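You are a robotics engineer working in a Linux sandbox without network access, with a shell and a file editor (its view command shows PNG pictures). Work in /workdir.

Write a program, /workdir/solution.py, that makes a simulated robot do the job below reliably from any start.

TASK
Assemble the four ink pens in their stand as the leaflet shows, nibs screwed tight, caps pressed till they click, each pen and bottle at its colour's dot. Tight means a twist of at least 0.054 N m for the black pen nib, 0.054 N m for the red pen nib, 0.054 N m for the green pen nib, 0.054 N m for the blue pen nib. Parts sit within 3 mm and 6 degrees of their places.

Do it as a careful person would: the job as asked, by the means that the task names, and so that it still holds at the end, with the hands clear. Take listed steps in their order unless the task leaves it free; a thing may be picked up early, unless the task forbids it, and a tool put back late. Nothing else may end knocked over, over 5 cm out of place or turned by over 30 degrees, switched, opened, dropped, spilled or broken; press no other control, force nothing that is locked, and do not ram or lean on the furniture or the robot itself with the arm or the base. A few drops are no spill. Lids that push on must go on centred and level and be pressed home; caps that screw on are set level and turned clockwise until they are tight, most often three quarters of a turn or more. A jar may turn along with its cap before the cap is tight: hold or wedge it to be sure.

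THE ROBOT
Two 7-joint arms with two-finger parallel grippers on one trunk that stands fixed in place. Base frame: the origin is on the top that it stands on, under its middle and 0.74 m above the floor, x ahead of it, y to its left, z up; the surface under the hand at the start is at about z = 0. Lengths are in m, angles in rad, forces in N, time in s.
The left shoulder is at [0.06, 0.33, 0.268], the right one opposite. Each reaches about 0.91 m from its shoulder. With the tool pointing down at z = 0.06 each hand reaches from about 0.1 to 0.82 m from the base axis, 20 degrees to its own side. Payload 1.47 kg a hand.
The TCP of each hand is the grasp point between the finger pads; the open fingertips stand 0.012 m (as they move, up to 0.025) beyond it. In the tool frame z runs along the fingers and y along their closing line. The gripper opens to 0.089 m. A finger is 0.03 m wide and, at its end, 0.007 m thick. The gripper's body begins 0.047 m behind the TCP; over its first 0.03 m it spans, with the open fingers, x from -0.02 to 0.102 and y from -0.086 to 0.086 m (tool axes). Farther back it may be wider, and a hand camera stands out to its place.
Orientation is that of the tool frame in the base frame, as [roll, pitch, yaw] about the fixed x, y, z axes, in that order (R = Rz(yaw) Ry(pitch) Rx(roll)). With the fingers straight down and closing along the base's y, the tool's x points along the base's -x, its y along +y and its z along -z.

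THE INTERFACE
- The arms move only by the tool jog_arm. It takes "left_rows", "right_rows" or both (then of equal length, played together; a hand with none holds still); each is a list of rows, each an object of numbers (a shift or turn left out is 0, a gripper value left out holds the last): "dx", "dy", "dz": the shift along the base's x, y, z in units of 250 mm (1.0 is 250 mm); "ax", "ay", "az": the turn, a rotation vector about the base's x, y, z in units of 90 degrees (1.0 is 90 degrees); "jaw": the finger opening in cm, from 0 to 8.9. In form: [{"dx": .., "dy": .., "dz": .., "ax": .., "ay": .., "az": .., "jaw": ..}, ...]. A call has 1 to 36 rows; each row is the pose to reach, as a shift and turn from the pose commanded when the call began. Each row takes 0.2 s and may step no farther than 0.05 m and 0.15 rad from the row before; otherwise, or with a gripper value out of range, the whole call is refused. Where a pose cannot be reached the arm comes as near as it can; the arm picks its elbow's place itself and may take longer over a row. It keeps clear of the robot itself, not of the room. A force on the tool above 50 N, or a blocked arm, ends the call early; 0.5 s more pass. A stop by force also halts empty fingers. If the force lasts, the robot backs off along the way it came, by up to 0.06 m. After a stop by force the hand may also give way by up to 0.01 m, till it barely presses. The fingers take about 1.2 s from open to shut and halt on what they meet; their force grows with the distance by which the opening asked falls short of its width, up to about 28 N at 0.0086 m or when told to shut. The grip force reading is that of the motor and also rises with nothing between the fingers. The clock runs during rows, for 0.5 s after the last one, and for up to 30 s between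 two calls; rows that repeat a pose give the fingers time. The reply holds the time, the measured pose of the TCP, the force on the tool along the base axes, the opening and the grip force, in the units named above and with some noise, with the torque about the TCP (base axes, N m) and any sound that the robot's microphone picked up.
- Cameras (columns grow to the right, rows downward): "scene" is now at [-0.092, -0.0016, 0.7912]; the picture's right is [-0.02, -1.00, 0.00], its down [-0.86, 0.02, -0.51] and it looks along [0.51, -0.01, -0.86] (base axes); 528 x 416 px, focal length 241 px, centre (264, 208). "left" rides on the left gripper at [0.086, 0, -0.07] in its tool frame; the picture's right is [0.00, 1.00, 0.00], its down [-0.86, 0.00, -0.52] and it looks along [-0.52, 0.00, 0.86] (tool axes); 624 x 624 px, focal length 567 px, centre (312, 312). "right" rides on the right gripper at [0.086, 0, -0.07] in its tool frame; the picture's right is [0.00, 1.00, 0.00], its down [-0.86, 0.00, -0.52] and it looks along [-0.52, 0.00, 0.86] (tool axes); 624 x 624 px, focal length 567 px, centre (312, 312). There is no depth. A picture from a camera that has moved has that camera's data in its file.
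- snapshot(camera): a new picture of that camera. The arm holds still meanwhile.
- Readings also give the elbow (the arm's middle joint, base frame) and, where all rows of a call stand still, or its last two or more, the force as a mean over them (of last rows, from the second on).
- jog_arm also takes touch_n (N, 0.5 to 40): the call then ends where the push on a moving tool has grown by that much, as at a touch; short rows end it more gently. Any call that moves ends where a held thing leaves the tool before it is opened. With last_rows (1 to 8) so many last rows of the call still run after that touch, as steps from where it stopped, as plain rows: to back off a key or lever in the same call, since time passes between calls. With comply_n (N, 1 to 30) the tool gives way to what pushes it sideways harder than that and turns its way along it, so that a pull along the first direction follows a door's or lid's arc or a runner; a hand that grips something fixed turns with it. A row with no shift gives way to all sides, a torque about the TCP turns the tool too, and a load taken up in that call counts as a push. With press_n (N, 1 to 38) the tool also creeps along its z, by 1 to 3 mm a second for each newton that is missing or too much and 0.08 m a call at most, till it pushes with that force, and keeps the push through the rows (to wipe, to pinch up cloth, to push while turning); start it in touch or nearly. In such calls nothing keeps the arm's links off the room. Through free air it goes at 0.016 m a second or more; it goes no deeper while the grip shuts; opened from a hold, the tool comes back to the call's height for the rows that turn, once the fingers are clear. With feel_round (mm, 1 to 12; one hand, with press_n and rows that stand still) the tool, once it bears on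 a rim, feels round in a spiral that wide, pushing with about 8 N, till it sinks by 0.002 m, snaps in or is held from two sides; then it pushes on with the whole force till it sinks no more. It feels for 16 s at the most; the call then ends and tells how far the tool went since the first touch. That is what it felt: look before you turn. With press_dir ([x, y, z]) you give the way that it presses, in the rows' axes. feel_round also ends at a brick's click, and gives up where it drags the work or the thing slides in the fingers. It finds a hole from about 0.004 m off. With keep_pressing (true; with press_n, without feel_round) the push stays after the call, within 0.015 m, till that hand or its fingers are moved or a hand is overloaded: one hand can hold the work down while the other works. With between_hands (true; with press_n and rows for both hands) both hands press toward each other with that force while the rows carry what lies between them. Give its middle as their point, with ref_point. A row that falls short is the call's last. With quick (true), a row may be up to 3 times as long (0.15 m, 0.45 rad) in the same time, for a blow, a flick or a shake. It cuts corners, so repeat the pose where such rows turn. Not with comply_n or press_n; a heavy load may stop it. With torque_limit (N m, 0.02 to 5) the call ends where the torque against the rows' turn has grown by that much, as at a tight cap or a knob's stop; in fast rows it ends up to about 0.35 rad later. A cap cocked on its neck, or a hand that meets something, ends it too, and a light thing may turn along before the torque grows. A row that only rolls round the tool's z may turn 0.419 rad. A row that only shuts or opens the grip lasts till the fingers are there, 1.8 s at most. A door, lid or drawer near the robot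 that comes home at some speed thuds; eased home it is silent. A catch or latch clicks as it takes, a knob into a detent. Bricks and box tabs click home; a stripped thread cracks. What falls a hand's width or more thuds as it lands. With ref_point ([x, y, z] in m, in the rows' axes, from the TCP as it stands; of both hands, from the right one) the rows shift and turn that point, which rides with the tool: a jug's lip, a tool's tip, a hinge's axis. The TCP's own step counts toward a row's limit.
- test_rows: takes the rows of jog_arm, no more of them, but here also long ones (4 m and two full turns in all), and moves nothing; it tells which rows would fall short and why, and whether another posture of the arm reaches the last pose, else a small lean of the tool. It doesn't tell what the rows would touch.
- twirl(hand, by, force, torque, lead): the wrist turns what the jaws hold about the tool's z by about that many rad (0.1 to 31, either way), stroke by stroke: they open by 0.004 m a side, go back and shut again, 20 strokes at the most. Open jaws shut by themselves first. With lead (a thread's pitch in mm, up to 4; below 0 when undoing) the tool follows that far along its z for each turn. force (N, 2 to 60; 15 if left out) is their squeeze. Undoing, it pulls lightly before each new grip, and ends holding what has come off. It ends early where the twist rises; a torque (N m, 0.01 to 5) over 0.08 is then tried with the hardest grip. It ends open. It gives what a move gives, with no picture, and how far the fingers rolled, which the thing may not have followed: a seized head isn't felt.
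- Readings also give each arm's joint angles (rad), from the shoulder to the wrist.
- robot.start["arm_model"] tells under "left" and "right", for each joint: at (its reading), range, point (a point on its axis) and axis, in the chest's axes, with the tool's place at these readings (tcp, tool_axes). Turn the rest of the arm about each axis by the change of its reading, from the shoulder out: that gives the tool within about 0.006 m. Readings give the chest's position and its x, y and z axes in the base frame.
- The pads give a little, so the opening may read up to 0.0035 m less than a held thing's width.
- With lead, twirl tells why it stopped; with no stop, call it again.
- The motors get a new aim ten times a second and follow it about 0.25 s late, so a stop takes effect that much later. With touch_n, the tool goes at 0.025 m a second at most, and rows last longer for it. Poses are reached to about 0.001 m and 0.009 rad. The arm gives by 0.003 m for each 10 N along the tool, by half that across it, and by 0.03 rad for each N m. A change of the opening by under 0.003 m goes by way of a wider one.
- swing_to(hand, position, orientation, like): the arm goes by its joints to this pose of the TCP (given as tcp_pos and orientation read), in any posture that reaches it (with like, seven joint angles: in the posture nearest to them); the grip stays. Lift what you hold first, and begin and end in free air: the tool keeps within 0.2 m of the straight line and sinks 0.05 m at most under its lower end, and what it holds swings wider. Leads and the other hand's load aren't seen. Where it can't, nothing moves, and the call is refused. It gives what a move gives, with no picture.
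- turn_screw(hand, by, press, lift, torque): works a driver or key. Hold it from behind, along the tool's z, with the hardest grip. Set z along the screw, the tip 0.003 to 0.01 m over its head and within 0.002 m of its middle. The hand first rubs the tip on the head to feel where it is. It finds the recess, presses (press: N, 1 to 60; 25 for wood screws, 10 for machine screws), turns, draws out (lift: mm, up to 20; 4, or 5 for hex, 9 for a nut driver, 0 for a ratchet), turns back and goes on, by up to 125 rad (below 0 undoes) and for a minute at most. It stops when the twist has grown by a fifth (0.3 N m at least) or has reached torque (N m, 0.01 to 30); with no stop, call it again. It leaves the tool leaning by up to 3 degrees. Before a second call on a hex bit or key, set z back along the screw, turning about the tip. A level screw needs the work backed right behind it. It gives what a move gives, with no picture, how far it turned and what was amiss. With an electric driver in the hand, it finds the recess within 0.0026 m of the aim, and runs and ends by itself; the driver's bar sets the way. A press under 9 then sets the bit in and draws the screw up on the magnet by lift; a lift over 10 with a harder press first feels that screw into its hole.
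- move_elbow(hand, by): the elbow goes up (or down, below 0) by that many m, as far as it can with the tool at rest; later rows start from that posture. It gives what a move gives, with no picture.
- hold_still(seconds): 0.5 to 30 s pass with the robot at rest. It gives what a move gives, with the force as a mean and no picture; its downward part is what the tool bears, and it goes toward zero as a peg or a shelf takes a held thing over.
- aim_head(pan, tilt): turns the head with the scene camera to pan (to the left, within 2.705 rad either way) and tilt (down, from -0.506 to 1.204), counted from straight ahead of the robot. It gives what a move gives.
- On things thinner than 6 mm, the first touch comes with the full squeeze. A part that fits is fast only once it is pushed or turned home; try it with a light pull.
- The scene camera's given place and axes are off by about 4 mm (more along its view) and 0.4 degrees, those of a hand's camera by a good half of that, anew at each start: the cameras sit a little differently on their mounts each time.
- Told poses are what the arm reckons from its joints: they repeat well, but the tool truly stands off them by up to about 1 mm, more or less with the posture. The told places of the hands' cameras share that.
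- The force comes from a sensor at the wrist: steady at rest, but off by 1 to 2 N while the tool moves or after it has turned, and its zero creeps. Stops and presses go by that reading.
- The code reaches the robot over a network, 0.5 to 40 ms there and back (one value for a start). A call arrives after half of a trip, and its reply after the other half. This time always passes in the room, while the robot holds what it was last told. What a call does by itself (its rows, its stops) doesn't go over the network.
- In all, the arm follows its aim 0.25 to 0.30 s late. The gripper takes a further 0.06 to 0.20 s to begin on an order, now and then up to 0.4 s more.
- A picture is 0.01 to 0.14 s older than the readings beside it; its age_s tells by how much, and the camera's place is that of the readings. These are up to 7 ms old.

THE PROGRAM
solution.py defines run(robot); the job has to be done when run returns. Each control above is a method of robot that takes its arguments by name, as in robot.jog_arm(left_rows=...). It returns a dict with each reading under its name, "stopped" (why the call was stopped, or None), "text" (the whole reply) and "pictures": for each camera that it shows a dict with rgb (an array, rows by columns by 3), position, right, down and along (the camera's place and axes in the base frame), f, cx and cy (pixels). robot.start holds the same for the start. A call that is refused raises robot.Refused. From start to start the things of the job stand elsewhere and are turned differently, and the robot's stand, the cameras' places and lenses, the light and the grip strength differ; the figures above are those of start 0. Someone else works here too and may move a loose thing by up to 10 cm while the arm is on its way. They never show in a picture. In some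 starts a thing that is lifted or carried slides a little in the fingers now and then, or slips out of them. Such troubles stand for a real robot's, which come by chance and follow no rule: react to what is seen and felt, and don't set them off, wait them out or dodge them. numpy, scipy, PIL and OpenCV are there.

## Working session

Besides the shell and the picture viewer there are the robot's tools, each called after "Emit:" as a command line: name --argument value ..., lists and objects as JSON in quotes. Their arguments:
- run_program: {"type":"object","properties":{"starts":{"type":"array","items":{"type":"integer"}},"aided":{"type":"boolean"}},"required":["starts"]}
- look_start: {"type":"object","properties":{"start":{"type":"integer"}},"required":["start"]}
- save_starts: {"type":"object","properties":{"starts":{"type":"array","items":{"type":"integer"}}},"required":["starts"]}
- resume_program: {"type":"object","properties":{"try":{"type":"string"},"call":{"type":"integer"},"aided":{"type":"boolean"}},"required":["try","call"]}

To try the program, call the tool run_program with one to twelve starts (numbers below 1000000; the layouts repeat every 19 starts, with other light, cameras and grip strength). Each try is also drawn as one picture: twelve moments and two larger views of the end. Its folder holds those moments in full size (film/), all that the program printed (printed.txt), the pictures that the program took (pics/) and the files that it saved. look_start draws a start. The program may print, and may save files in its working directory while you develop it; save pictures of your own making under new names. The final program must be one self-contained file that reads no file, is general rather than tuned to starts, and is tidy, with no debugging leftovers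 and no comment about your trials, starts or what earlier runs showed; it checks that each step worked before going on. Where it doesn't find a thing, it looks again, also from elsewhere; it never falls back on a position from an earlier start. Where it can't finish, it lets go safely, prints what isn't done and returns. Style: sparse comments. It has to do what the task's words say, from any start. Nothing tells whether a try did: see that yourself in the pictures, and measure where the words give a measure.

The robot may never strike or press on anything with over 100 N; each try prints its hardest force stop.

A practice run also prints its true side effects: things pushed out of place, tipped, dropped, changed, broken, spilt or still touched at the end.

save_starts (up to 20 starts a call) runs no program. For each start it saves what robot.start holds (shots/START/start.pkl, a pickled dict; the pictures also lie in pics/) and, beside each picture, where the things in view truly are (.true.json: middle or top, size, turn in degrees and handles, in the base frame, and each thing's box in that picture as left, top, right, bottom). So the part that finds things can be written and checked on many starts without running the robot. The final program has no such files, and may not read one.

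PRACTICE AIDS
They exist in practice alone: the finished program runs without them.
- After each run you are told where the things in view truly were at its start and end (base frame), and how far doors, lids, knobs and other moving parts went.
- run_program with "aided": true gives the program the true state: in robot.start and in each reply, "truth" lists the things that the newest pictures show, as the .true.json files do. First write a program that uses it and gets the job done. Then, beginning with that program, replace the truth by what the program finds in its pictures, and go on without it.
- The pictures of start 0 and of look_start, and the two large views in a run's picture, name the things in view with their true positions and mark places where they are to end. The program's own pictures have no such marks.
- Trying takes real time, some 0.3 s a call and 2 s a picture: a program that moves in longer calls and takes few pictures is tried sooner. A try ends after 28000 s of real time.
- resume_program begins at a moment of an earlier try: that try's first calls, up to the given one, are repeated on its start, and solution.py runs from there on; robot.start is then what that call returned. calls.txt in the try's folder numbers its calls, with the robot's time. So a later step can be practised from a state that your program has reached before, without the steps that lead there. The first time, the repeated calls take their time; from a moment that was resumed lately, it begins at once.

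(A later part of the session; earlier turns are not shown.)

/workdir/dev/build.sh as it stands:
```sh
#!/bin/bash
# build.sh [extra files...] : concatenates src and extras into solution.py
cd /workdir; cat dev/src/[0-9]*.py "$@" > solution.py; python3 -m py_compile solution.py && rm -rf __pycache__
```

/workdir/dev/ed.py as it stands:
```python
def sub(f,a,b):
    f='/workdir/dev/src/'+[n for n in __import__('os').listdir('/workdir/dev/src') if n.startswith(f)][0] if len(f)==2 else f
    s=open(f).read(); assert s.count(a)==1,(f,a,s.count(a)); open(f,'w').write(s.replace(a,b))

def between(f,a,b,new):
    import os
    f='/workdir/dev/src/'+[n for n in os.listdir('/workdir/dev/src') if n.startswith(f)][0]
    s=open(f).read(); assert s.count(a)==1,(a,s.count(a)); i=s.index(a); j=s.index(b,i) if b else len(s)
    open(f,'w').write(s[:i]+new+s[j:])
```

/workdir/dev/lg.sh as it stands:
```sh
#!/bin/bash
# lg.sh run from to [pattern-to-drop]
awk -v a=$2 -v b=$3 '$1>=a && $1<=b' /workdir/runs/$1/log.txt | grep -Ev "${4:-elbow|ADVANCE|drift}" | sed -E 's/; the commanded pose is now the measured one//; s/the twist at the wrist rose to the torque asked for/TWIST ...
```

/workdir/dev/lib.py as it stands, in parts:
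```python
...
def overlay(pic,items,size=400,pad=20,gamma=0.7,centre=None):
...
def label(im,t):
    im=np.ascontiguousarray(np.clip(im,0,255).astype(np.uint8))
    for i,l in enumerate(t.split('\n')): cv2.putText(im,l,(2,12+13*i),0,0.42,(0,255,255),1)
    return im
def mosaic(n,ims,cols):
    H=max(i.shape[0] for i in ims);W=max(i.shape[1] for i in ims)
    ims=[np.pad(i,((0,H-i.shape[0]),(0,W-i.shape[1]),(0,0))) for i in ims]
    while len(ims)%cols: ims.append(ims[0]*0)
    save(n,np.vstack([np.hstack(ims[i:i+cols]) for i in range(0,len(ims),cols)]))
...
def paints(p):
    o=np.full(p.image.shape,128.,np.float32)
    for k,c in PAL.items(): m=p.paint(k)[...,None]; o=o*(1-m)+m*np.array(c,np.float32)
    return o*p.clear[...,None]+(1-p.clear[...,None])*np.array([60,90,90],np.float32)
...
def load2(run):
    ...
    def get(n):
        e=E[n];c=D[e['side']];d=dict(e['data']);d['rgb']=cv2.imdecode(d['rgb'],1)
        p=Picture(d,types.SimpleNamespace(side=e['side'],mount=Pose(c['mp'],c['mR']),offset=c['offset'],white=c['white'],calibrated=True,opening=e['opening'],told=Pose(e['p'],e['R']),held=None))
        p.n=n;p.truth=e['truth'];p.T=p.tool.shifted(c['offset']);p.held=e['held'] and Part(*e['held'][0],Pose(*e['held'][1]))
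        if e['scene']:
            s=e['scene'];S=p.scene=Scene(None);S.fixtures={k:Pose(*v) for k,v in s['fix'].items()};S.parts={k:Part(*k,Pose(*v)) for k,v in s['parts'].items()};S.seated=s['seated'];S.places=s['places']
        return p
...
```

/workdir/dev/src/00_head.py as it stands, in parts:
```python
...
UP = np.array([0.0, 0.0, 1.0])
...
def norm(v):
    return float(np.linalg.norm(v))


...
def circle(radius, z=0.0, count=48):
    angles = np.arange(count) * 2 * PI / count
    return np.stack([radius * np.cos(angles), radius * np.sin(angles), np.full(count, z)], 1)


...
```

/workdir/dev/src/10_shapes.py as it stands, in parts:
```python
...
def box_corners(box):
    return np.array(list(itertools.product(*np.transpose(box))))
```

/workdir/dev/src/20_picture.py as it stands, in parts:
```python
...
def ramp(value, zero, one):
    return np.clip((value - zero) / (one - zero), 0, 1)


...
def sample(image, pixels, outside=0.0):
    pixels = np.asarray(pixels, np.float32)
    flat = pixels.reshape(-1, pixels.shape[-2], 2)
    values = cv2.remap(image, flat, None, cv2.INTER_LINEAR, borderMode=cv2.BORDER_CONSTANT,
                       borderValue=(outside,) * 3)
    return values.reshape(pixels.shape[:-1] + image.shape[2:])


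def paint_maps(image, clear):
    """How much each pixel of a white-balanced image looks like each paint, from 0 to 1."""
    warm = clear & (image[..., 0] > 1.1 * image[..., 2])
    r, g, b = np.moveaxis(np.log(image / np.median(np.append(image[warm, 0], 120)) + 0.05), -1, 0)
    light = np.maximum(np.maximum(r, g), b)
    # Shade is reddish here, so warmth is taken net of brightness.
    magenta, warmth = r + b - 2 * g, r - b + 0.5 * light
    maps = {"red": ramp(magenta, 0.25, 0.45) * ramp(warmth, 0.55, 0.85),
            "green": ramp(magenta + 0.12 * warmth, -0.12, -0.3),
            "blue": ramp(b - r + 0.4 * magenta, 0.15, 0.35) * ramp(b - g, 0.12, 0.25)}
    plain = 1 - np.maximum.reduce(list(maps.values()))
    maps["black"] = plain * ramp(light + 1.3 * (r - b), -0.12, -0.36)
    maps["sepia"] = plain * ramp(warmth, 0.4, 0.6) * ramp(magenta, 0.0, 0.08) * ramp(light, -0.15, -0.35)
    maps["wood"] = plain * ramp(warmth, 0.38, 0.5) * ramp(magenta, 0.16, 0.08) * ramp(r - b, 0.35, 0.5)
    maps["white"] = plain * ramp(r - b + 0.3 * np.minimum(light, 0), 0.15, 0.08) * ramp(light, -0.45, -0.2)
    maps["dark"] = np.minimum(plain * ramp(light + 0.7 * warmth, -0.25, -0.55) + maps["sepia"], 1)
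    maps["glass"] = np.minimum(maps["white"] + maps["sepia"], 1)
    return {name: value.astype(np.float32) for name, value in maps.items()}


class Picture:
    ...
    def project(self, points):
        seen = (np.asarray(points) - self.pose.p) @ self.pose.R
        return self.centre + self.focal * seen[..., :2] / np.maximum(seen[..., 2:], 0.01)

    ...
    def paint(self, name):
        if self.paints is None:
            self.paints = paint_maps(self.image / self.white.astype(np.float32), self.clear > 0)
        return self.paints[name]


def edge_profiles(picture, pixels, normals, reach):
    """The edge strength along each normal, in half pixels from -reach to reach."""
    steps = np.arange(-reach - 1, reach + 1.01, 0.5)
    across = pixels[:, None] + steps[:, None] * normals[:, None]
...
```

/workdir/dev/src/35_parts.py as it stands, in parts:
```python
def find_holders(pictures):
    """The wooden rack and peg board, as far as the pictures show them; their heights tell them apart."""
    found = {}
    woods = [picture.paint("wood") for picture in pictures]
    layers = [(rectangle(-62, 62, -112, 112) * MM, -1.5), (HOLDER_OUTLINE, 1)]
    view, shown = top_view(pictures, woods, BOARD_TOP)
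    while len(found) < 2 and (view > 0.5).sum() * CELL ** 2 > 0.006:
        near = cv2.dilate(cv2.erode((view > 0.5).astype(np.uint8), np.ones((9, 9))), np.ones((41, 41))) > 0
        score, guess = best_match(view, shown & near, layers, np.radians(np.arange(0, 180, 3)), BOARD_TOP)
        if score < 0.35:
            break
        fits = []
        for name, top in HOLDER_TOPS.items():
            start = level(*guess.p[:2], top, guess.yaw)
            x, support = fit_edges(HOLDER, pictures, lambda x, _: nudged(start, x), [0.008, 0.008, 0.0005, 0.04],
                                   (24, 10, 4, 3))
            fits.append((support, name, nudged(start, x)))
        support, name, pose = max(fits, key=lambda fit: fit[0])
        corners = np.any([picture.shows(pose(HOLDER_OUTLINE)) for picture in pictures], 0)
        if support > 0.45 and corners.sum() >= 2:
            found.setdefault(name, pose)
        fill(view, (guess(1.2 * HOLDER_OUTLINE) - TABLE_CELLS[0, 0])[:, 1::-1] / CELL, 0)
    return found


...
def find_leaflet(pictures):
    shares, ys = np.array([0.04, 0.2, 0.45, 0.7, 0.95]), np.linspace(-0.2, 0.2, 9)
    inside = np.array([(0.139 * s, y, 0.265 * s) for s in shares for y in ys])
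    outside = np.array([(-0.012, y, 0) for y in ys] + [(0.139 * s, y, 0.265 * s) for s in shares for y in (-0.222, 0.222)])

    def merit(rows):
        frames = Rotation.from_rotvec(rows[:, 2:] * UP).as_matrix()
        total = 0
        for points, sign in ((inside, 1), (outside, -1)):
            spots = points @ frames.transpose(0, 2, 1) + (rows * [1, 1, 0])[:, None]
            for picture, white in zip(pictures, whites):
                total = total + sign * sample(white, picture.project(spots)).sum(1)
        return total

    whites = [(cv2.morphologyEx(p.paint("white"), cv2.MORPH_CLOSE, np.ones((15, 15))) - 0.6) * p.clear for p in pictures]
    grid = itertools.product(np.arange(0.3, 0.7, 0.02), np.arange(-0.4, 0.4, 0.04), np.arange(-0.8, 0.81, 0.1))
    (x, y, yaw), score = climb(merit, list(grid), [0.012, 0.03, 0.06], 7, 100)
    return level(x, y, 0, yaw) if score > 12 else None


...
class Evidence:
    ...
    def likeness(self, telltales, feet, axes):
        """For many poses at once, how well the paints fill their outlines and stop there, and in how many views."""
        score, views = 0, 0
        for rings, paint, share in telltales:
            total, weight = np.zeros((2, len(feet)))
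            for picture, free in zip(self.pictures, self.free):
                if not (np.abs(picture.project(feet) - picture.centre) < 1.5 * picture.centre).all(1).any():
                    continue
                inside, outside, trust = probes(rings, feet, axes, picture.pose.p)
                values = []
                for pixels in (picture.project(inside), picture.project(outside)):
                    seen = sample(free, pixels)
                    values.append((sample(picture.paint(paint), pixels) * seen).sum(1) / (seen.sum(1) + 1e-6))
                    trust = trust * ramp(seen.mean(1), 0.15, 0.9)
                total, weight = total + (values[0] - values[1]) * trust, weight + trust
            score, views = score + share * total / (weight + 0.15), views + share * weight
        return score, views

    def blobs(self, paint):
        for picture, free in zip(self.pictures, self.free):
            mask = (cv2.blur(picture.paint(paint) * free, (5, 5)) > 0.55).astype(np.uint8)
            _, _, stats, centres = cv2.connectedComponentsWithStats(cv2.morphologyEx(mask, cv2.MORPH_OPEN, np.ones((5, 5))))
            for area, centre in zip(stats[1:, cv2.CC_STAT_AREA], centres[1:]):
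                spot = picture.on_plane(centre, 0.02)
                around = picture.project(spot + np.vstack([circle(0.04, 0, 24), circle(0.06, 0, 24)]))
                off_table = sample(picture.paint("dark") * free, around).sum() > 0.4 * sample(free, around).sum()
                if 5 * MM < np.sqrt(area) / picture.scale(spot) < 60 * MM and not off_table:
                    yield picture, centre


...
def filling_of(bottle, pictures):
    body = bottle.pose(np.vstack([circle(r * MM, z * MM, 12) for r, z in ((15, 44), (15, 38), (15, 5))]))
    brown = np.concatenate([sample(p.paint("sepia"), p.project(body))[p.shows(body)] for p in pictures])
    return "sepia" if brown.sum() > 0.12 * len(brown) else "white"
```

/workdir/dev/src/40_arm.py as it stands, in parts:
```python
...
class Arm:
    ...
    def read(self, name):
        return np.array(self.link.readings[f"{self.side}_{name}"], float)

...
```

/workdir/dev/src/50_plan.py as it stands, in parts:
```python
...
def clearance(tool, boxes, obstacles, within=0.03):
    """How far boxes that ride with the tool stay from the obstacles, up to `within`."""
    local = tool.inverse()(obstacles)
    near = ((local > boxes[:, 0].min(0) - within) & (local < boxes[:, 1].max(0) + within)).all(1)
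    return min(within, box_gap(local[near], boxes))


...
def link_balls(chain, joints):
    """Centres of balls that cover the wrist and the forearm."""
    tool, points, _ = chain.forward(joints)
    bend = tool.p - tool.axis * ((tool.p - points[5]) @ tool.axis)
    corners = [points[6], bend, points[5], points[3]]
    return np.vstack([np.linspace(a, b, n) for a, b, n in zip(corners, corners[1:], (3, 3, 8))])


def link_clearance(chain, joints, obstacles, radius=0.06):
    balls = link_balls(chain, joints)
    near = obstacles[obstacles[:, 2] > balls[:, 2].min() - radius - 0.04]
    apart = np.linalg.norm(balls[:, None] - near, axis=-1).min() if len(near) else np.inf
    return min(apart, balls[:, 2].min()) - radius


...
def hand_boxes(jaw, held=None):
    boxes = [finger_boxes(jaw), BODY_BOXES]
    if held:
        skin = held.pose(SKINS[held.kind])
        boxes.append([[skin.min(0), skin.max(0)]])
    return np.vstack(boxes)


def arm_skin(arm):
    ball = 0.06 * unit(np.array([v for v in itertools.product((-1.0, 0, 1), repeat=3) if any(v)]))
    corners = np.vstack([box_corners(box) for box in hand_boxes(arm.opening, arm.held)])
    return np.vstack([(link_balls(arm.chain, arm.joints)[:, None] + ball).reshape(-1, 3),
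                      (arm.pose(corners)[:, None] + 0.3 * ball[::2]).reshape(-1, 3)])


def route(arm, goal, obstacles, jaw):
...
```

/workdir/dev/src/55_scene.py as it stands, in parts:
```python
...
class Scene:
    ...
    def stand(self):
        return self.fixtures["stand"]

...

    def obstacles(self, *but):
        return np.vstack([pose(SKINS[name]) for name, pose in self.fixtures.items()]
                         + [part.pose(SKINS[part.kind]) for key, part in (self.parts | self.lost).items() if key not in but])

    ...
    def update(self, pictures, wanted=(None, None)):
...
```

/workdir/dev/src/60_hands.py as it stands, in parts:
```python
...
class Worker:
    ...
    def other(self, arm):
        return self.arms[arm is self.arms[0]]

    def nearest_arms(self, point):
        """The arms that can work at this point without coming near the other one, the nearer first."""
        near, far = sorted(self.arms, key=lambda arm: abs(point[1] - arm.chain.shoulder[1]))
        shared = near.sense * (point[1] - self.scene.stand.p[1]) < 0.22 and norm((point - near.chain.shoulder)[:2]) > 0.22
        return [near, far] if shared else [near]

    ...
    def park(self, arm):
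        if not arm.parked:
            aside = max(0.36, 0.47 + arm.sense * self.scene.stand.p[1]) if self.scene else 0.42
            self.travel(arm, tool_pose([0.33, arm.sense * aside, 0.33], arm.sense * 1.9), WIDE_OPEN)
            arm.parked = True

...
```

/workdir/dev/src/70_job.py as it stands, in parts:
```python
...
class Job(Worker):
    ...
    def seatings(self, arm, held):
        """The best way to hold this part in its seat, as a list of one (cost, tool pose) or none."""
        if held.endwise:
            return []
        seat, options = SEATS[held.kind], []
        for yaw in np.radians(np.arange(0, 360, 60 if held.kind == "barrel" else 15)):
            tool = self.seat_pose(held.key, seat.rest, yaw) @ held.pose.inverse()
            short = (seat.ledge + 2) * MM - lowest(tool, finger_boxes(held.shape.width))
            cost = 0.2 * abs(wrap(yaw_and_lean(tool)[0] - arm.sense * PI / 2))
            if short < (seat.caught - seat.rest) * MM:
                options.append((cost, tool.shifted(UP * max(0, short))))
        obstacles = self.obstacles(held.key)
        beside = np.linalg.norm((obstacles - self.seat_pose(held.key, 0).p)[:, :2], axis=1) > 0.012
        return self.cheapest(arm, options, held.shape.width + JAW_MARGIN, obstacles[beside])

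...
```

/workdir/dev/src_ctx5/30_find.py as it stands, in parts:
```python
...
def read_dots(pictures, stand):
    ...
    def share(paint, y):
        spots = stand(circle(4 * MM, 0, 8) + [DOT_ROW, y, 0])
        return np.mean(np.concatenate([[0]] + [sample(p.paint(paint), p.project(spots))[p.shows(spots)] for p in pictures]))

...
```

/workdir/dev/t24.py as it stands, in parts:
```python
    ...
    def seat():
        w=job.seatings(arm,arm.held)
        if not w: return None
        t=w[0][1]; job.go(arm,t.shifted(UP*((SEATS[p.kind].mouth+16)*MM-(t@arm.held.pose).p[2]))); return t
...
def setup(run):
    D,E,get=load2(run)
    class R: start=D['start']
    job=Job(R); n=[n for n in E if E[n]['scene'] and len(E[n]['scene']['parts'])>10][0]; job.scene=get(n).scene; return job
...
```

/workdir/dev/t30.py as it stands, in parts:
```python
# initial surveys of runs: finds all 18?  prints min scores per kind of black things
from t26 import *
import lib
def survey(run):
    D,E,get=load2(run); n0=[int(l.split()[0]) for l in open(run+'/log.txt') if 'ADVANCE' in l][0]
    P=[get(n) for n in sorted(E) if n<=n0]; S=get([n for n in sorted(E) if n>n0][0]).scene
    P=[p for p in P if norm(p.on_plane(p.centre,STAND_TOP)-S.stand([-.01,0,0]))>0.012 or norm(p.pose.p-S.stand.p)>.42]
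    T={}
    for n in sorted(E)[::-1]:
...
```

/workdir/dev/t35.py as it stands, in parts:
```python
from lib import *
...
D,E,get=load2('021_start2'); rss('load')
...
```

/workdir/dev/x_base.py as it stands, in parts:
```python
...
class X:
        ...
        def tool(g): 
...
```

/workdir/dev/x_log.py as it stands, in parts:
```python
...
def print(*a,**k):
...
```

```bash
cd /workdir/dev; python3 - <<'E'
from ed import *
sub('20','looks like each paint, from 0 to 1."""','looks like each paint, from 0 to 255."""')
sub('20','{name: value.astype(np.float32) for','{name: np.round(255 * value).astype(np.uint8) for')
sub('20','''        return self.paints[name]
''','''        return self.paints[name]

    def tint(self, name, pixels):
        """How much these pixels look like the paint, from 0 to 1."""
        return sample(self.paint(name), pixels) / np.float32(255)
''')
sub('30','sample(p.paint(paint), p.project(spots))','p.tint(paint, p.project(spots))')
sub('35','woods = [picture.paint("wood") for picture in pictures]','woods = (picture.paint("wood") / np.float32(255) for picture in pictures)')
sub('35','''    whites = [(cv2.morphologyEx(p.paint("white"), cv2.MORPH_CLOSE, np.ones((15, 15))) - 0.6) * p.clear for p in pictures]
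''','''    whites = [cv2.morphologyEx(picture.paint("white"), cv2.MORPH_CLOSE, np.ones((15, 15))) for picture in pictures]
    whites = [(white / np.float32(255) - 0.6) * picture.clear for white, picture in zip(whites, pictures)]
''')
sub('35','sample(picture.paint(paint), pixels) * seen','picture.tint(paint, pixels) * seen')
sub('35','* free, (5, 5)) > 0.55)','* free, (5, 5)) > 140)')
sub('35','''                off_table = sample(picture.paint("dark") * free, around).sum() > 0.4 * sample(free, around).sum()
''','''                off_table = (picture.tint("dark", around) - 0.4) @ sample(free, around) > 0
''')
sub('35','sample(p.paint("sepia"), p.project(body))','p.tint("sepia", p.project(body))')

sub('50','''    corners = np.vstack([box_corners(box) for box in hand_boxes(arm.opening, arm.held)])
    return np.vstack([(link_balls(arm.chain, arm.joints)[:, None] + ball).reshape(-1, 3),
''','''    corners = np.vstack([box_corners(box) for box in hand_boxes(arm.opening, arm.held)])
    upper_arm = np.linspace(arm.chain.shoulder, arm.read("elbow"), 8)
    return np.vstack([(link_balls(arm.chain, arm.joints)[:, None] + ball).reshape(-1, 3),
                      (upper_arm[:, None] + 1.6 * ball).reshape(-1, 3),
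''')
between('60','    def nearest_arms(','    def obstacles','''    def waiting_line(self, arm):
        """How far to its own side the arm waits."""
        return max(0.36, 0.47 + arm.sense * self.scene.stand.p[1]) if self.scene else 0.42

    def nearest_arms(self, point):
        """The arms that can work at this point without coming near the other one, the nearer first."""
        near, far = sorted(self.arms, key=lambda arm: abs(point[1] - arm.chain.shoulder[1]))
        shared = near.sense * point[1] < self.waiting_line(near) - 0.25 and norm((point - near.chain.shoulder)[:2]) > 0.22
        return [near, far] if shared else [near]

''')
sub('60','''            aside = max(0.36, 0.47 + arm.sense * self.scene.stand.p[1]) if self.scene else 0.42
''','')
sub('60','arm.sense * aside, 0.33]','arm.sense * self.waiting_line(arm), 0.33]')
sub('70','''            if short < (seat.caught''','''            cost += 1.5 * ramp(norm((tool.p - self.other(arm).chain.shoulder)[:2]), 0.3, 0.2)
            if short < (seat.caught''')
E
cat > t36.py <<'E'
from t24 import *
job=setup('021_start18'); D,E,get=load2('021_start18')
for n,c,k,r in D['hist']:
    job.link.readings.update(r)
    if n in(92,93,95,96):
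        L,R=job.arms; b=hand_boxes(L.opening); print(n,R.chain.shoulder,clearance(L.pose,b,np.linspace(R.chain.shoulder,R.read('elbow'),9),.3),clearance(L.pose,b,arm_skin(R),.3),link_clearance(L.chain,L.joints,arm_skin(R)))
E
python3 t36.py; python3 t35.py; python3 t24.py 021_start18 021_start9 021_start11 019_start4 019_start16
```

```text
92 [ 0.06 -0.33  0.27] 0.1275582079503527 0.0441058252219929 0.056699815655275015
93 [ 0.06 -0.33  0.27] 0.12140967611928423 0.04300706370231669 0.049572266957717354
95 [ 0.06 -0.33  0.27] 0.11704109230427473 0.0385366199111789 0.04592156338946175
96 [ 0.06 -0.33  0.27] 0.11717343034944584 0.038753375812550034 0.045466099781490715
import 95 89
load 134 134
21
pics 281 282
[130.93 135.21]
leaflet 373 349
[169.63 234.53]
update 373 354
[169.82 211.13] 18 24.564530611038208
021_start18 bar l0.3 105-130 n35; bar l0.0 105-150 n23; bar r0.0 105-115 n43; bar r0.0 105-120 n23; car l0.0 105-128 n26; car r0.0 120-124 n24; car l0.0 105-150 n28; car r0.0 105-123 n28; nib r0.0 105-125 n22; nib r0.0 105-124 n27; nib r0.0 119-121 n26; nib r0.2 118-120 n23; cap r0.0 150-157 n26; cap r0.0 150-162 n25; cap r0.0 150-173 n28; cap r0.0 150-180 n30; bot r0.0 150-153 n33; bot r0.0 150-157 n30 maxT 0.1
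021_start9 bar l0.2 105-131 n22; bar l0.0 105-140 n20; bar l0.3 105-187 n24; bar l0.2 105-186 n27 B; car l0.0 105-136 n21; car l0.2 105-150 n18; car l0.0 105-140 n22; car l0.0 105-165 n27; nib r0.0 105-121 n26; nib r0.0 105-120 n18; nib r0.9 120-139 n27; nib r0.2 119-120 n15; cap r0.2 150-156 n23; cap r0.0 150-150 n20; cap r0.0 150-159 n26; cap r0.0 150-166 n27; bot r0.0 150-151 n24; bot r0.0 120-133 n31 maxT 0.2
021_start11 bar l0.2 105-140 n18; bar l0.0 105-140 n19; bar l0.3 105-186 n24; bar l0.2 105-186 n27 B; car l0.0 105-137 n19; car l0.3 105-150 n18; car l0.0 105-140 n22; car l0.0 105-166 n25; nib r0.0 150-153 n22; nib r0.0 105-120 n26; nib r0.0 120-120 n26; nib NOPLAN; cap r0.0 149-150 n26; cap r0.0 150-151 n21; cap r0.0 150-152 n21; cap r0.0 150-158 n16; bot r0.0 150-150 n34; bot r0.0 150-159 n19 maxT 0.2
019_start4 bar l0.2 105-111 n15; bar l0.0 105-115 n32; bar l0.5 105-158 n22; bar l0.2 105-159 n23; car l0.2 105-124 n13; car l0.5 105-144 n17; car l0.0 105-123 n27; car l0.3 105-143 n20; nib r0.0 105-120 n24; nib r0.2 120-125 n19; nib r0.5 120-129 n13; nib r0.5 120-125 n16; cap r0.5 150-165 n30; cap r0.5 150-160 n20; cap r0.3 149-150 n22; cap r0.0 150-157 n25; bot r0.0 150-160 n15; bot l0.0 150-156 n15 maxT 0.2
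019_start16 bar l0.0 105-108 n35; bar l0.0 105-107 n20; bar l0.5 105-122 n22; bar l0.2 105-128 n24; car l0.2 105-110 n15; car l0.5 120-137 n17; car l0.0 105-110 n21; car l0.0 105-126 n23; nib r0.0 105-124 n26; nib r0.0 105-129 n18; nib r0.2 120-132 n12; nib r0.5 120-139 n14; cap r0.8 150-212 n26; cap r0.3 150-170 n22; cap r0.3 150-160 n21; cap r0.0 149-150 n25; bot r0.0 150-159 n35; bot l0.0 150-161 n17 maxT 0.2
```

```bash
cd /workdir/dev; python3 - <<'E'
from ed import *
sub('50','np.linspace(arm.chain.shoulder, arm.read("elbow"), 8)','np.linspace(arm.chain.shoulder - 0.03 * UP, arm.read("elbow"), 12)')
sub('50','upper_arm[:, None] + 1.6 * ball','upper_arm[:, None] + circle(0.115, 0, 24)')
E
python3 t36.py; python3 t24.py 021_start9 021_start11 019_start4 015_start8 | sed 's/ [0-9]*-[0-9]* n[0-9]*//g'; python3 t30.py '021_start[2-9]'; python3 t30.py '021_start1[1358]'
```

```text
92 [ 0.06 -0.33  0.27] 0.1275582079503527 0.018164079167341737 0.03279135484883203
93 [ 0.06 -0.33  0.27] 0.12140967611928423 0.012321552549747383 0.0255385704524677
95 [ 0.06 -0.33  0.27] 0.11704109230427473 0.012473487813679518 0.020940563711208116
96 [ 0.06 -0.33  0.27] 0.11717343034944584 0.012421547978191921 0.020645241640531414
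021_start9 bar l0.2; bar l0.0; bar l0.3; bar l0.2 B; car l0.0; car l0.2; car l0.0; car l0.0; nib r0.0; nib r0.0; nib r0.9; nib r0.2; cap r0.2; cap r0.0; cap r0.0; cap r0.0; bot r0.0; bot r0.0 maxT 0.2
021_start11 bar l0.2; bar l0.0; bar l0.3; bar l0.2 B; car l0.0; car l0.3; car l0.0; car l0.0; nib r0.0; nib r0.0; nib r0.0; nib NOPLAN; cap r0.0; cap r0.0; cap r0.0; cap r0.0; bot r0.0; bot r0.0 maxT 0.2
019_start4 bar l0.2; bar l0.0; bar l0.5; bar l0.2; car l0.2; car l0.5; car l0.0; car l0.3; nib r0.0; nib r0.2; nib r0.5; nib r0.5; cap r0.5; cap r0.5; cap r0.3; cap r0.0; bot r0.0; bot l0.0 maxT 0.2
015_start8 bar l0.0; bar l0.0; bar l0.3; bar l0.3; car l0.2; car l0.5; car l0.0; car l0.0; nib r1.0; nib r0.3; nib r0.3; nib r0.8; cap r0.3; cap r0.0; cap r0.0; cap r0.0; bot r0.0; bot l0.0 maxT 0.2
021_start2 [] bar 0.83/0.87 bot 0.75/0.79 bot 0.79/0.65 cap 0.92/0.91 car 0.66/0.83 nib 0.76/0.82
021_start3 [] bar 0.85/0.95 bot 0.79/0.76 bot 0.83/0.92 cap 0.78/0.79 car 0.64/0.96 nib 0.58/0.81
021_start5 [] bar 0.80/0.93 bot 0.80/0.92 bot 0.79/0.92 cap 0.85/0.91 car 0.69/0.81 nib 0.79/0.84
021_start6 [] bar 0.82/0.84 bot 0.73/0.85 bot 0.82/0.90 cap 0.71/0.66 car 0.56/0.75 nib 0.76/0.83
021_start7 [] bar 0.86/0.91 bot 0.80/0.91 bot 0.83/0.95 cap 0.89/0.92 car 0.69/0.94 nib 0.80/0.93
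021_start9 [] bar 0.86/0.90 bot 0.74/0.77 bot 0.82/0.87 cap 0.78/0.95 car 0.56/0.86 nib 0.67/0.83
021_start11 [] bar 0.84/0.85 bot 0.79/0.78 bot 0.81/0.79 cap 0.89/0.89 car 0.57/0.76 nib 0.69/0.81
021_start13 [] bar 0.94/0.92 bot 0.78/0.72 bot 0.84/0.95 cap 0.85/0.91 car 0.75/0.89 nib 0.73/0.79
021_start15 [] bar 0.83/0.94 bot 0.80/0.92 bot 0.82/0.93 cap 0.62/0.93 car 0.58/0.87 nib 0.82/0.82
021_start18 [] bar 0.82/0.91 bot 0.72/0.73 bot 0.80/0.88 cap 0.93/0.89 car 0.54/0.81 nib 0.61/0.87
```

```bash
cd /workdir/runs; echo twirl; grep -h " twirl [0-9-]" 021*/log.txt | awk '{print $4,$5,$6,$7,$8}' | sort | uniq -c | awk '{printf "%s; ",$0}' | tr -s ' '; echo; echo press; grep -h " press " 021*/log.txt | awk '{print $4,$5}' | sort | uniq -c; grep -h "  ! " 021*/log.txt | cut -c13- | sed -E 's/[0-9.]+/N/g' | cut -c1-150 | sort | uniq -c; echo slides; grep " in hand" 021*/log.txt | grep -v true | sed 's/[][]/ /g' | awk '{ if ($6*$6+$7*$7+$8*$8>4 || $10<0.7) print}' | tr -s ' '; echo lowered; grep " lowered" 021*/log.txt | awk '$5>$6+1.5' | tr -s ' '; echo trueinhand; grep "true in hand" 021*/log.txt | sed 's/[][]/ /g' | awk '{ if ($7*$7+$8*$8+$9*$9>4) print}' | tr -s ' '
```

```text
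twirl
 2 24 18.117 the twist at; 8 24 18.134 the twist at; 2 24 18.151 the twist at; 1 24 18.291 the twist at; 1 24 18.309 the twist at; 3 24 18.326 the twist at; 1 24 18.413 the twist at; 1 24 18.431 the twist at; 3 24 18.675 the twist at; 2 24 18.745 the twist at; 1 24 18.762 the twist at; 2 24 18.780 the twist at; 3 24 18.832 the twist at; 2 24 18.850 the twist at; 1 24 18.989 the twist at; 2 24 19.024 None ; 2 24 19.024 the twist at; 1 24 19.042 the twist at; 1 24 19.059 the twist at; 1 24 19.199 the twist at; 2 8 0.035 the twist at; 
press
     40 12 True
     40   ! jog_arm ['heard: snap'] None
      1   ! jog_arm [] stopped in row N (left hand): the arm was blocked (arm near the other arm); the commanded pose is now the measured one
     40   ! twirl [] the twist at the wrist rose to the torque asked for
slides
021_start13/log.txt: 439 874.9 in hand 1. -0.34 -1.83 0.014 0.869 0.867 10
021_start3/log.txt: 436 878.2 in hand -0.24 -0.04 2.3 -0.001 0.916 0.916 6
021_start6/log.txt: 117 160.7 in hand -0.06 0.08 0.23 0.003 0.695 0.695 78
021_start6/log.txt: 332 728.3 in hand 1.53 0.14 -2.35 0.021 0.904 0.877 6
021_start7/log.txt: 420 850.1 in hand 1.58 -0.07 -1.87 0.013 0.907 0.824 6
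lowered
021_start11/log.txt: 124 171.5 lowered 24.993 6 [ 0. 0.2 -0.1]
021_start18/log.txt: 476 952.9 lowered 25.094 6 [ 0.2 0.1 -0.6]
021_start2/log.txt: 64 89.2 lowered 24.481 6 [ 0.5 0.6 -0.7]
021_start5/log.txt: 101 139.2 lowered 23.829 6 [0. 0.6 0.2]
021_start5/log.txt: 122 165.5 lowered 24.592 6 [-0.2 0.1 0. ]
021_start6/log.txt: 334 733.9 lowered 90.370 87.500 [-0.1 0.6 0.9]
021_start7/log.txt: 422 855.7 lowered 89.448 87.500 [-0.6 -0.4 3.6]
trueinhand
021_start3/log.txt: 436 878.2 true in hand 0.07 0.64 2.37 tilt 0
021_start5/log.txt: 99 135.4 true in hand 2.94 -0.12 -1.07 tilt 1
021_start5/log.txt: 120 161.9 true in hand 1.78 -0.47 -1. tilt 1
```

```bash
cd /workdir/dev; W=170 ./lg.sh 021_start5 84 126; cat > t37.py <<'E'
from lib import *
ims=[]
for a in sys.argv[1:]:
    r,n=a.split(':'); D,E,get=load2(r.replace('_','_start')); p=get(int(n)); q=p.held
    ims.append(label(overlay(p,[(q.shape,p.T@q.pose)],400,40),a))
mosaic('a',ims,3)
E
python3 t37.py 021_5:99 021_5:120 021_6:117
```

```text
 85 119.3 seated? red-barrel@[306. -4.4 48. ] t0 [-0.08 0.06 -0.16] [ 0.61 1.22 1000. ] 0.75 0.93 1
 85 119.3 plans seating_grasps (1.32 left 2.40 0.25) 0.02
 88 121.1 confirm green-barrel@[232. 285. 47.5] t0 [-0.55 0.2 0.21] 0.86 1.00 0.86
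 91 125.4 shut 16.70 [15.88 -0.12 78.64] [-0.3 0.3 -0.3]
 99 135.4 true in hand [ 2.94 -0.12 -1.07] tilt 1
 99 135.4 in hand [ 1.2 -0.32 0.08] 0.00 0.79 0.79 38
 101 139.2 lowered 23.82 6 [0. 0.6 0.2]
 102 141.0 lowered 6.04 6 [-0.2 2.9 0.4]
 105 143.7 seated? green-barrel@[305.8 -56.4 48. ] t0 [-0.27 0.26 0.41] [ 0.28 1.66 1000. ] 0.85 0.89 1
 105 143.7 plans seating_grasps (0.85 left -2.80 0.25) 0.02
 108 145.8 confirm blue-barrel@[280.6 303.3 47.4] t0 [-0.8 -0.22 0.23] 0.87 1.00 0.93
 111 150.4 shut 16.70 [15.54 0.52 77.92] [-0.1 -0.1 0.4]
 120 161.9 true in hand [ 1.78 -0.47 -1. ] tilt 1
 120 161.9 in hand [ 0.94 0.01 -0.06] 0.00 0.81 0.81 30
 122 165.5 lowered 24.59 6 [-0.2 0.1 0. ]
 123 167.5 lowered 5.91 6 [-0.1 2.5 0.7]
 126 170.0 seated? blue-barrel@[ 305.7 -108.4 48. ] t0 [-0.08 0.21 0.2 ] [ 0.62 1.21 1000. ] 0.87 0.88 1
 126 170.0 plans seating_grasps (0.28 left -1.73 0.00) 0.01
```

View /workdir/pics/a.png

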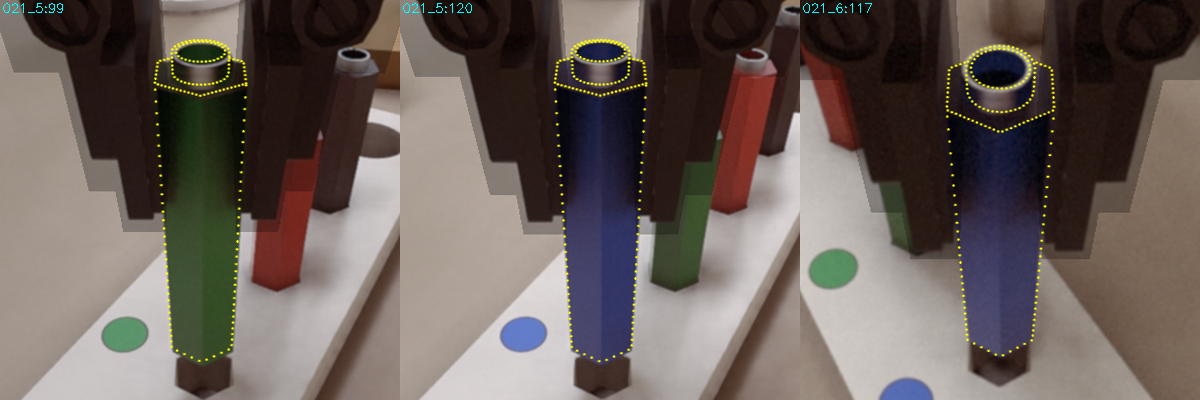

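```bash
cd /workdir/runs; grep -H " drift" 021_start5/log.txt | tr -s ' ' | cut -d: -f2 | head -5; python3 - <<'E'
import glob,re,numpy as np
np.set_printoptions(precision=2,suppress=True)
A=[]
for f in glob.glob('02[1]*/log.txt')+glob.glob('019*/log.txt'):
    for l in open(f):
        if ' drift' in l:
            v=[float(x) for x in re.findall(r'-?\d+\.?\d*',l)]; A.append(v[2:])
            if np.hypot(v[2],v[3])>1.0 or v[5]<.8: print(f[:11],v)
A=np.array(A); print(len(A),np.percentile(np.hypot(A[:,0],A[:,1]),[50,90,99]),np.percentile(A[:,3],[0,5,50]))
E
```

```text
 61 89.0 drift [-0.27 0.09 -0.02] 0.886
 80 112.0 drift [-0.15 0.21 -0.04] 0.847
 99 135.4 drift [ 0.06 0.1 -0.06] 0.827
 120 161.9 drift [ 0.12 -0.17 -0.02] 0.817
 139 187.4 drift [-0.15 -0.15 -0. ] 0.939
021_start18 [474.0, 949.8, -0.53, -0.4, 0.01, 0.767]
021_start18 [494.0, 979.8, 0.53, -0.21, -0.02, 0.642]
021_start5/ [447.0, 883.6, -0.02, 0.03, 0.07, 0.687]
021_start15 [438.0, 867.3, -0.16, 0.12, 0.05, 0.721]
021_start15 [460.0, 901.2, -0.01, 0.01, 0.02, 0.667]
021_start11 [159.0, 214.7, -1.07, 0.04, -0.06, 0.973]
021_start11 [493.0, 946.4, 0.09, 0.38, -0.02, 0.619]
021_start9/ [466.0, 909.8, 0.16, 0.07, -0.04, 0.677]
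021_start6/ [479.0, 932.0, -0.09, -0.16, 0.05, 0.646]
021_start2/ [440.0, 867.7, -0.11, -0.1, 0.05, 0.771]
021_start2/ [461.0, 898.5, 0.35, 0.52, -0.02, 0.746]
021_start13 [511.0, 966.0, -0.38, 0.03, 0.06, 0.751]
021_start7/ [452.0, 892.2, -0.16, 0.21, -0.0, 0.746]
021_start7/ [472.0, 921.3, 0.32, 0.27, 0.01, 0.776]
021_start3/ [436.0, 878.2, 0.09, 0.12, -0.03, 0.773]
021_start3/ [457.0, 908.6, -0.46, 0.05, 0.08, 0.734]
019_start5/ [580.0, 787.3, -0.32, 0.27, -0.0, 0.717]
019_start5/ [602.0, 820.5, 0.51, 0.54, 0.01, 0.669]
019_start14 [707.0, 1010.5, -0.5, -0.58, -0.02, 0.731]
019_start10 [621.0, 917.0, 0.32, -0.3, -0.0, 0.738]
019_start13 [410.0, 559.4, 0.0, 0.0, 0.0, 0.0]
019_start13 [840.0, 1190.5, 0.18, 0.06, -0.03, 0.772]
019_start16 [556.0, 799.4, 0.47, -0.52, -0.09, 0.79]
019_start16 [780.0, 1100.3, -0.2, 0.44, 0.01, 0.728]
266 [0.31 0.6  0.91] [0.   0.74 0.93]
```

```bash
cd /workdir; grep -n twirl runs/021_start2/calls.txt | head -4; cat > solution.py <<'E'
import numpy as np
def run(robot):
    def tz(r): return round(float(r["right_ft_torque"][2]),3)
    print("open", tz(robot.hold_still(seconds=1)), robot.start.get("right_opening"), robot.start["text"][-300:])
    robot.jog_arm(right_rows=[dict(jaw=0)])
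    print("shut", tz(robot.hold_still(seconds=1)))
    out=[]
    for i in range(16):
        robot.jog_arm(right_rows=[dict(az=0.015/(np.pi/2))])
        r=robot.hold_still(seconds=0.6); out.append(tz(r))
    print("undo", out)
E
```

```text
230:230 380.8 s twirl
255:255 482.8 s twirl
280:280 575.7 s twirl
281:281 596.1 s twirl
```

Emit:
resume_program --try "021_start2" --call 230 --aided true

```text
start 2: the program ran to its end; ended at 415 s after 35 calls; force stops 0; side effects: ip black nib is still touched; picture: runs/022_start2/film.png
truly, at the start (base frame, m): black pen barrel middle [0.318, 0.388, 0.048], turned -78.0 degrees; black ink cartridge middle [0.277, 0.326, 0.044], turned -78.0 degrees; red pen barrel middle [0.368, 0.398, 0.048], turned -78.0 degrees; red ink cartridge middle [0.226, 0.316, 0.044], turned -78.0 degrees; green pen barrel middle [0.216, 0.367, 0.048], turned -78.0 degrees; green ink cartridge middle [0.379, 0.347, 0.044], turned -78.0 degrees; blue pen barrel middle [0.267, 0.377, 0.048], turned -78.0 degrees; blue ink cartridge middle [0.328, 0.337, 0.044], turned -78.0 degrees; sepia ink bottle middle [0.397, -0.118, 0.032], turned -116.0 degrees; pen cleaner bottle middle [0.411, 0.191, 0.032], turned -2.0 degrees; black pen nib middle [0.467, -0.251, 0.021], turned 127.0 degrees; black pen cap middle [0.279, -0.387, 0.024], turned 98.0 degrees; red pen nib middle [0.321, -0.225, 0.021], turned 86.0 degrees; red pen cap middle [0.299, -0.321, 0.036], turned -90.0 degrees; green pen nib middle [0.299, -0.269, 0.033], turned -90.0 degrees; green pen cap middle [0.323, -0.379, 0.024], turned -138.0 degrees
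truly, at the end (base frame, m): black pen barrel middle [0.306, 0.098, 0.048], turned -143.0 degrees; red pen barrel middle [0.306, 0.046, 0.048], turned 150.0 degrees; red ink cartridge middle [0.306, 0.046, 0.066], turned -170.0 degrees; green pen barrel middle [0.306, -0.006, 0.048], turned 150.0 degrees; blue pen barrel middle [0.306, -0.058, 0.048], turned 150.0 degrees; sepia ink bottle middle [0.397, -0.118, 0.032], turned -116.0 degrees; pen cleaner bottle middle [0.411, 0.191, 0.032], turned -2.0 degrees; black pen nib middle [0.306, 0.098, 0.107], turned -42.0 degrees; black pen cap middle [0.279, -0.387, 0.024], turned 98.0 degrees; red pen cap middle [0.299, -0.321, 0.036], turned -90.0 degrees; green pen nib middle [0.299, -0.269, 0.033], turned -90.0 degrees; green pen cap middle [0.323, -0.379, 0.024], turned -138.0 degrees; blue pen nib middle [0.201, -0.273, 0.021], turned -113.0 degrees; blue pen cap middle [0.377, -0.386, 0.024], turned 34.0 degrees; leaflet middle [0.556, 0.069, 0.133], turned -94.0 degrees; barrel holder middle [0.297, 0.357, 0.013], turned -78.0 degrees
open 0.01 0.0232 , 0.192, 2.108, -0.051, 0.812, 1.841]
right_elbow: [0.127, -0.236, 0.5419]
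chest position: [-0.0, 0.0, 0.268]
chest axes: [[1.0, 0.0, 0.0], [0.0, 1.0, 0.0], [0.0, 0.0, 1.0]]
head pan, tilt: [-0.017, 1.061]
fingers rolled: 18.134
strokes: 8
stopped: the twist at the wrist rose to the torque asked for
shut 0.0
undo [0.01, 0.0, 0.0, 0.0, 0.01, 0.01, 0.02, 0.0, 0.0, -0.05, -0.05, -0.08, -0.09, -0.09, -0.09, -0.1]
```

```bash
cd /workdir
dev/build.sh dev/x_log.py dev/x_force.py
```

```text
(no output)
```

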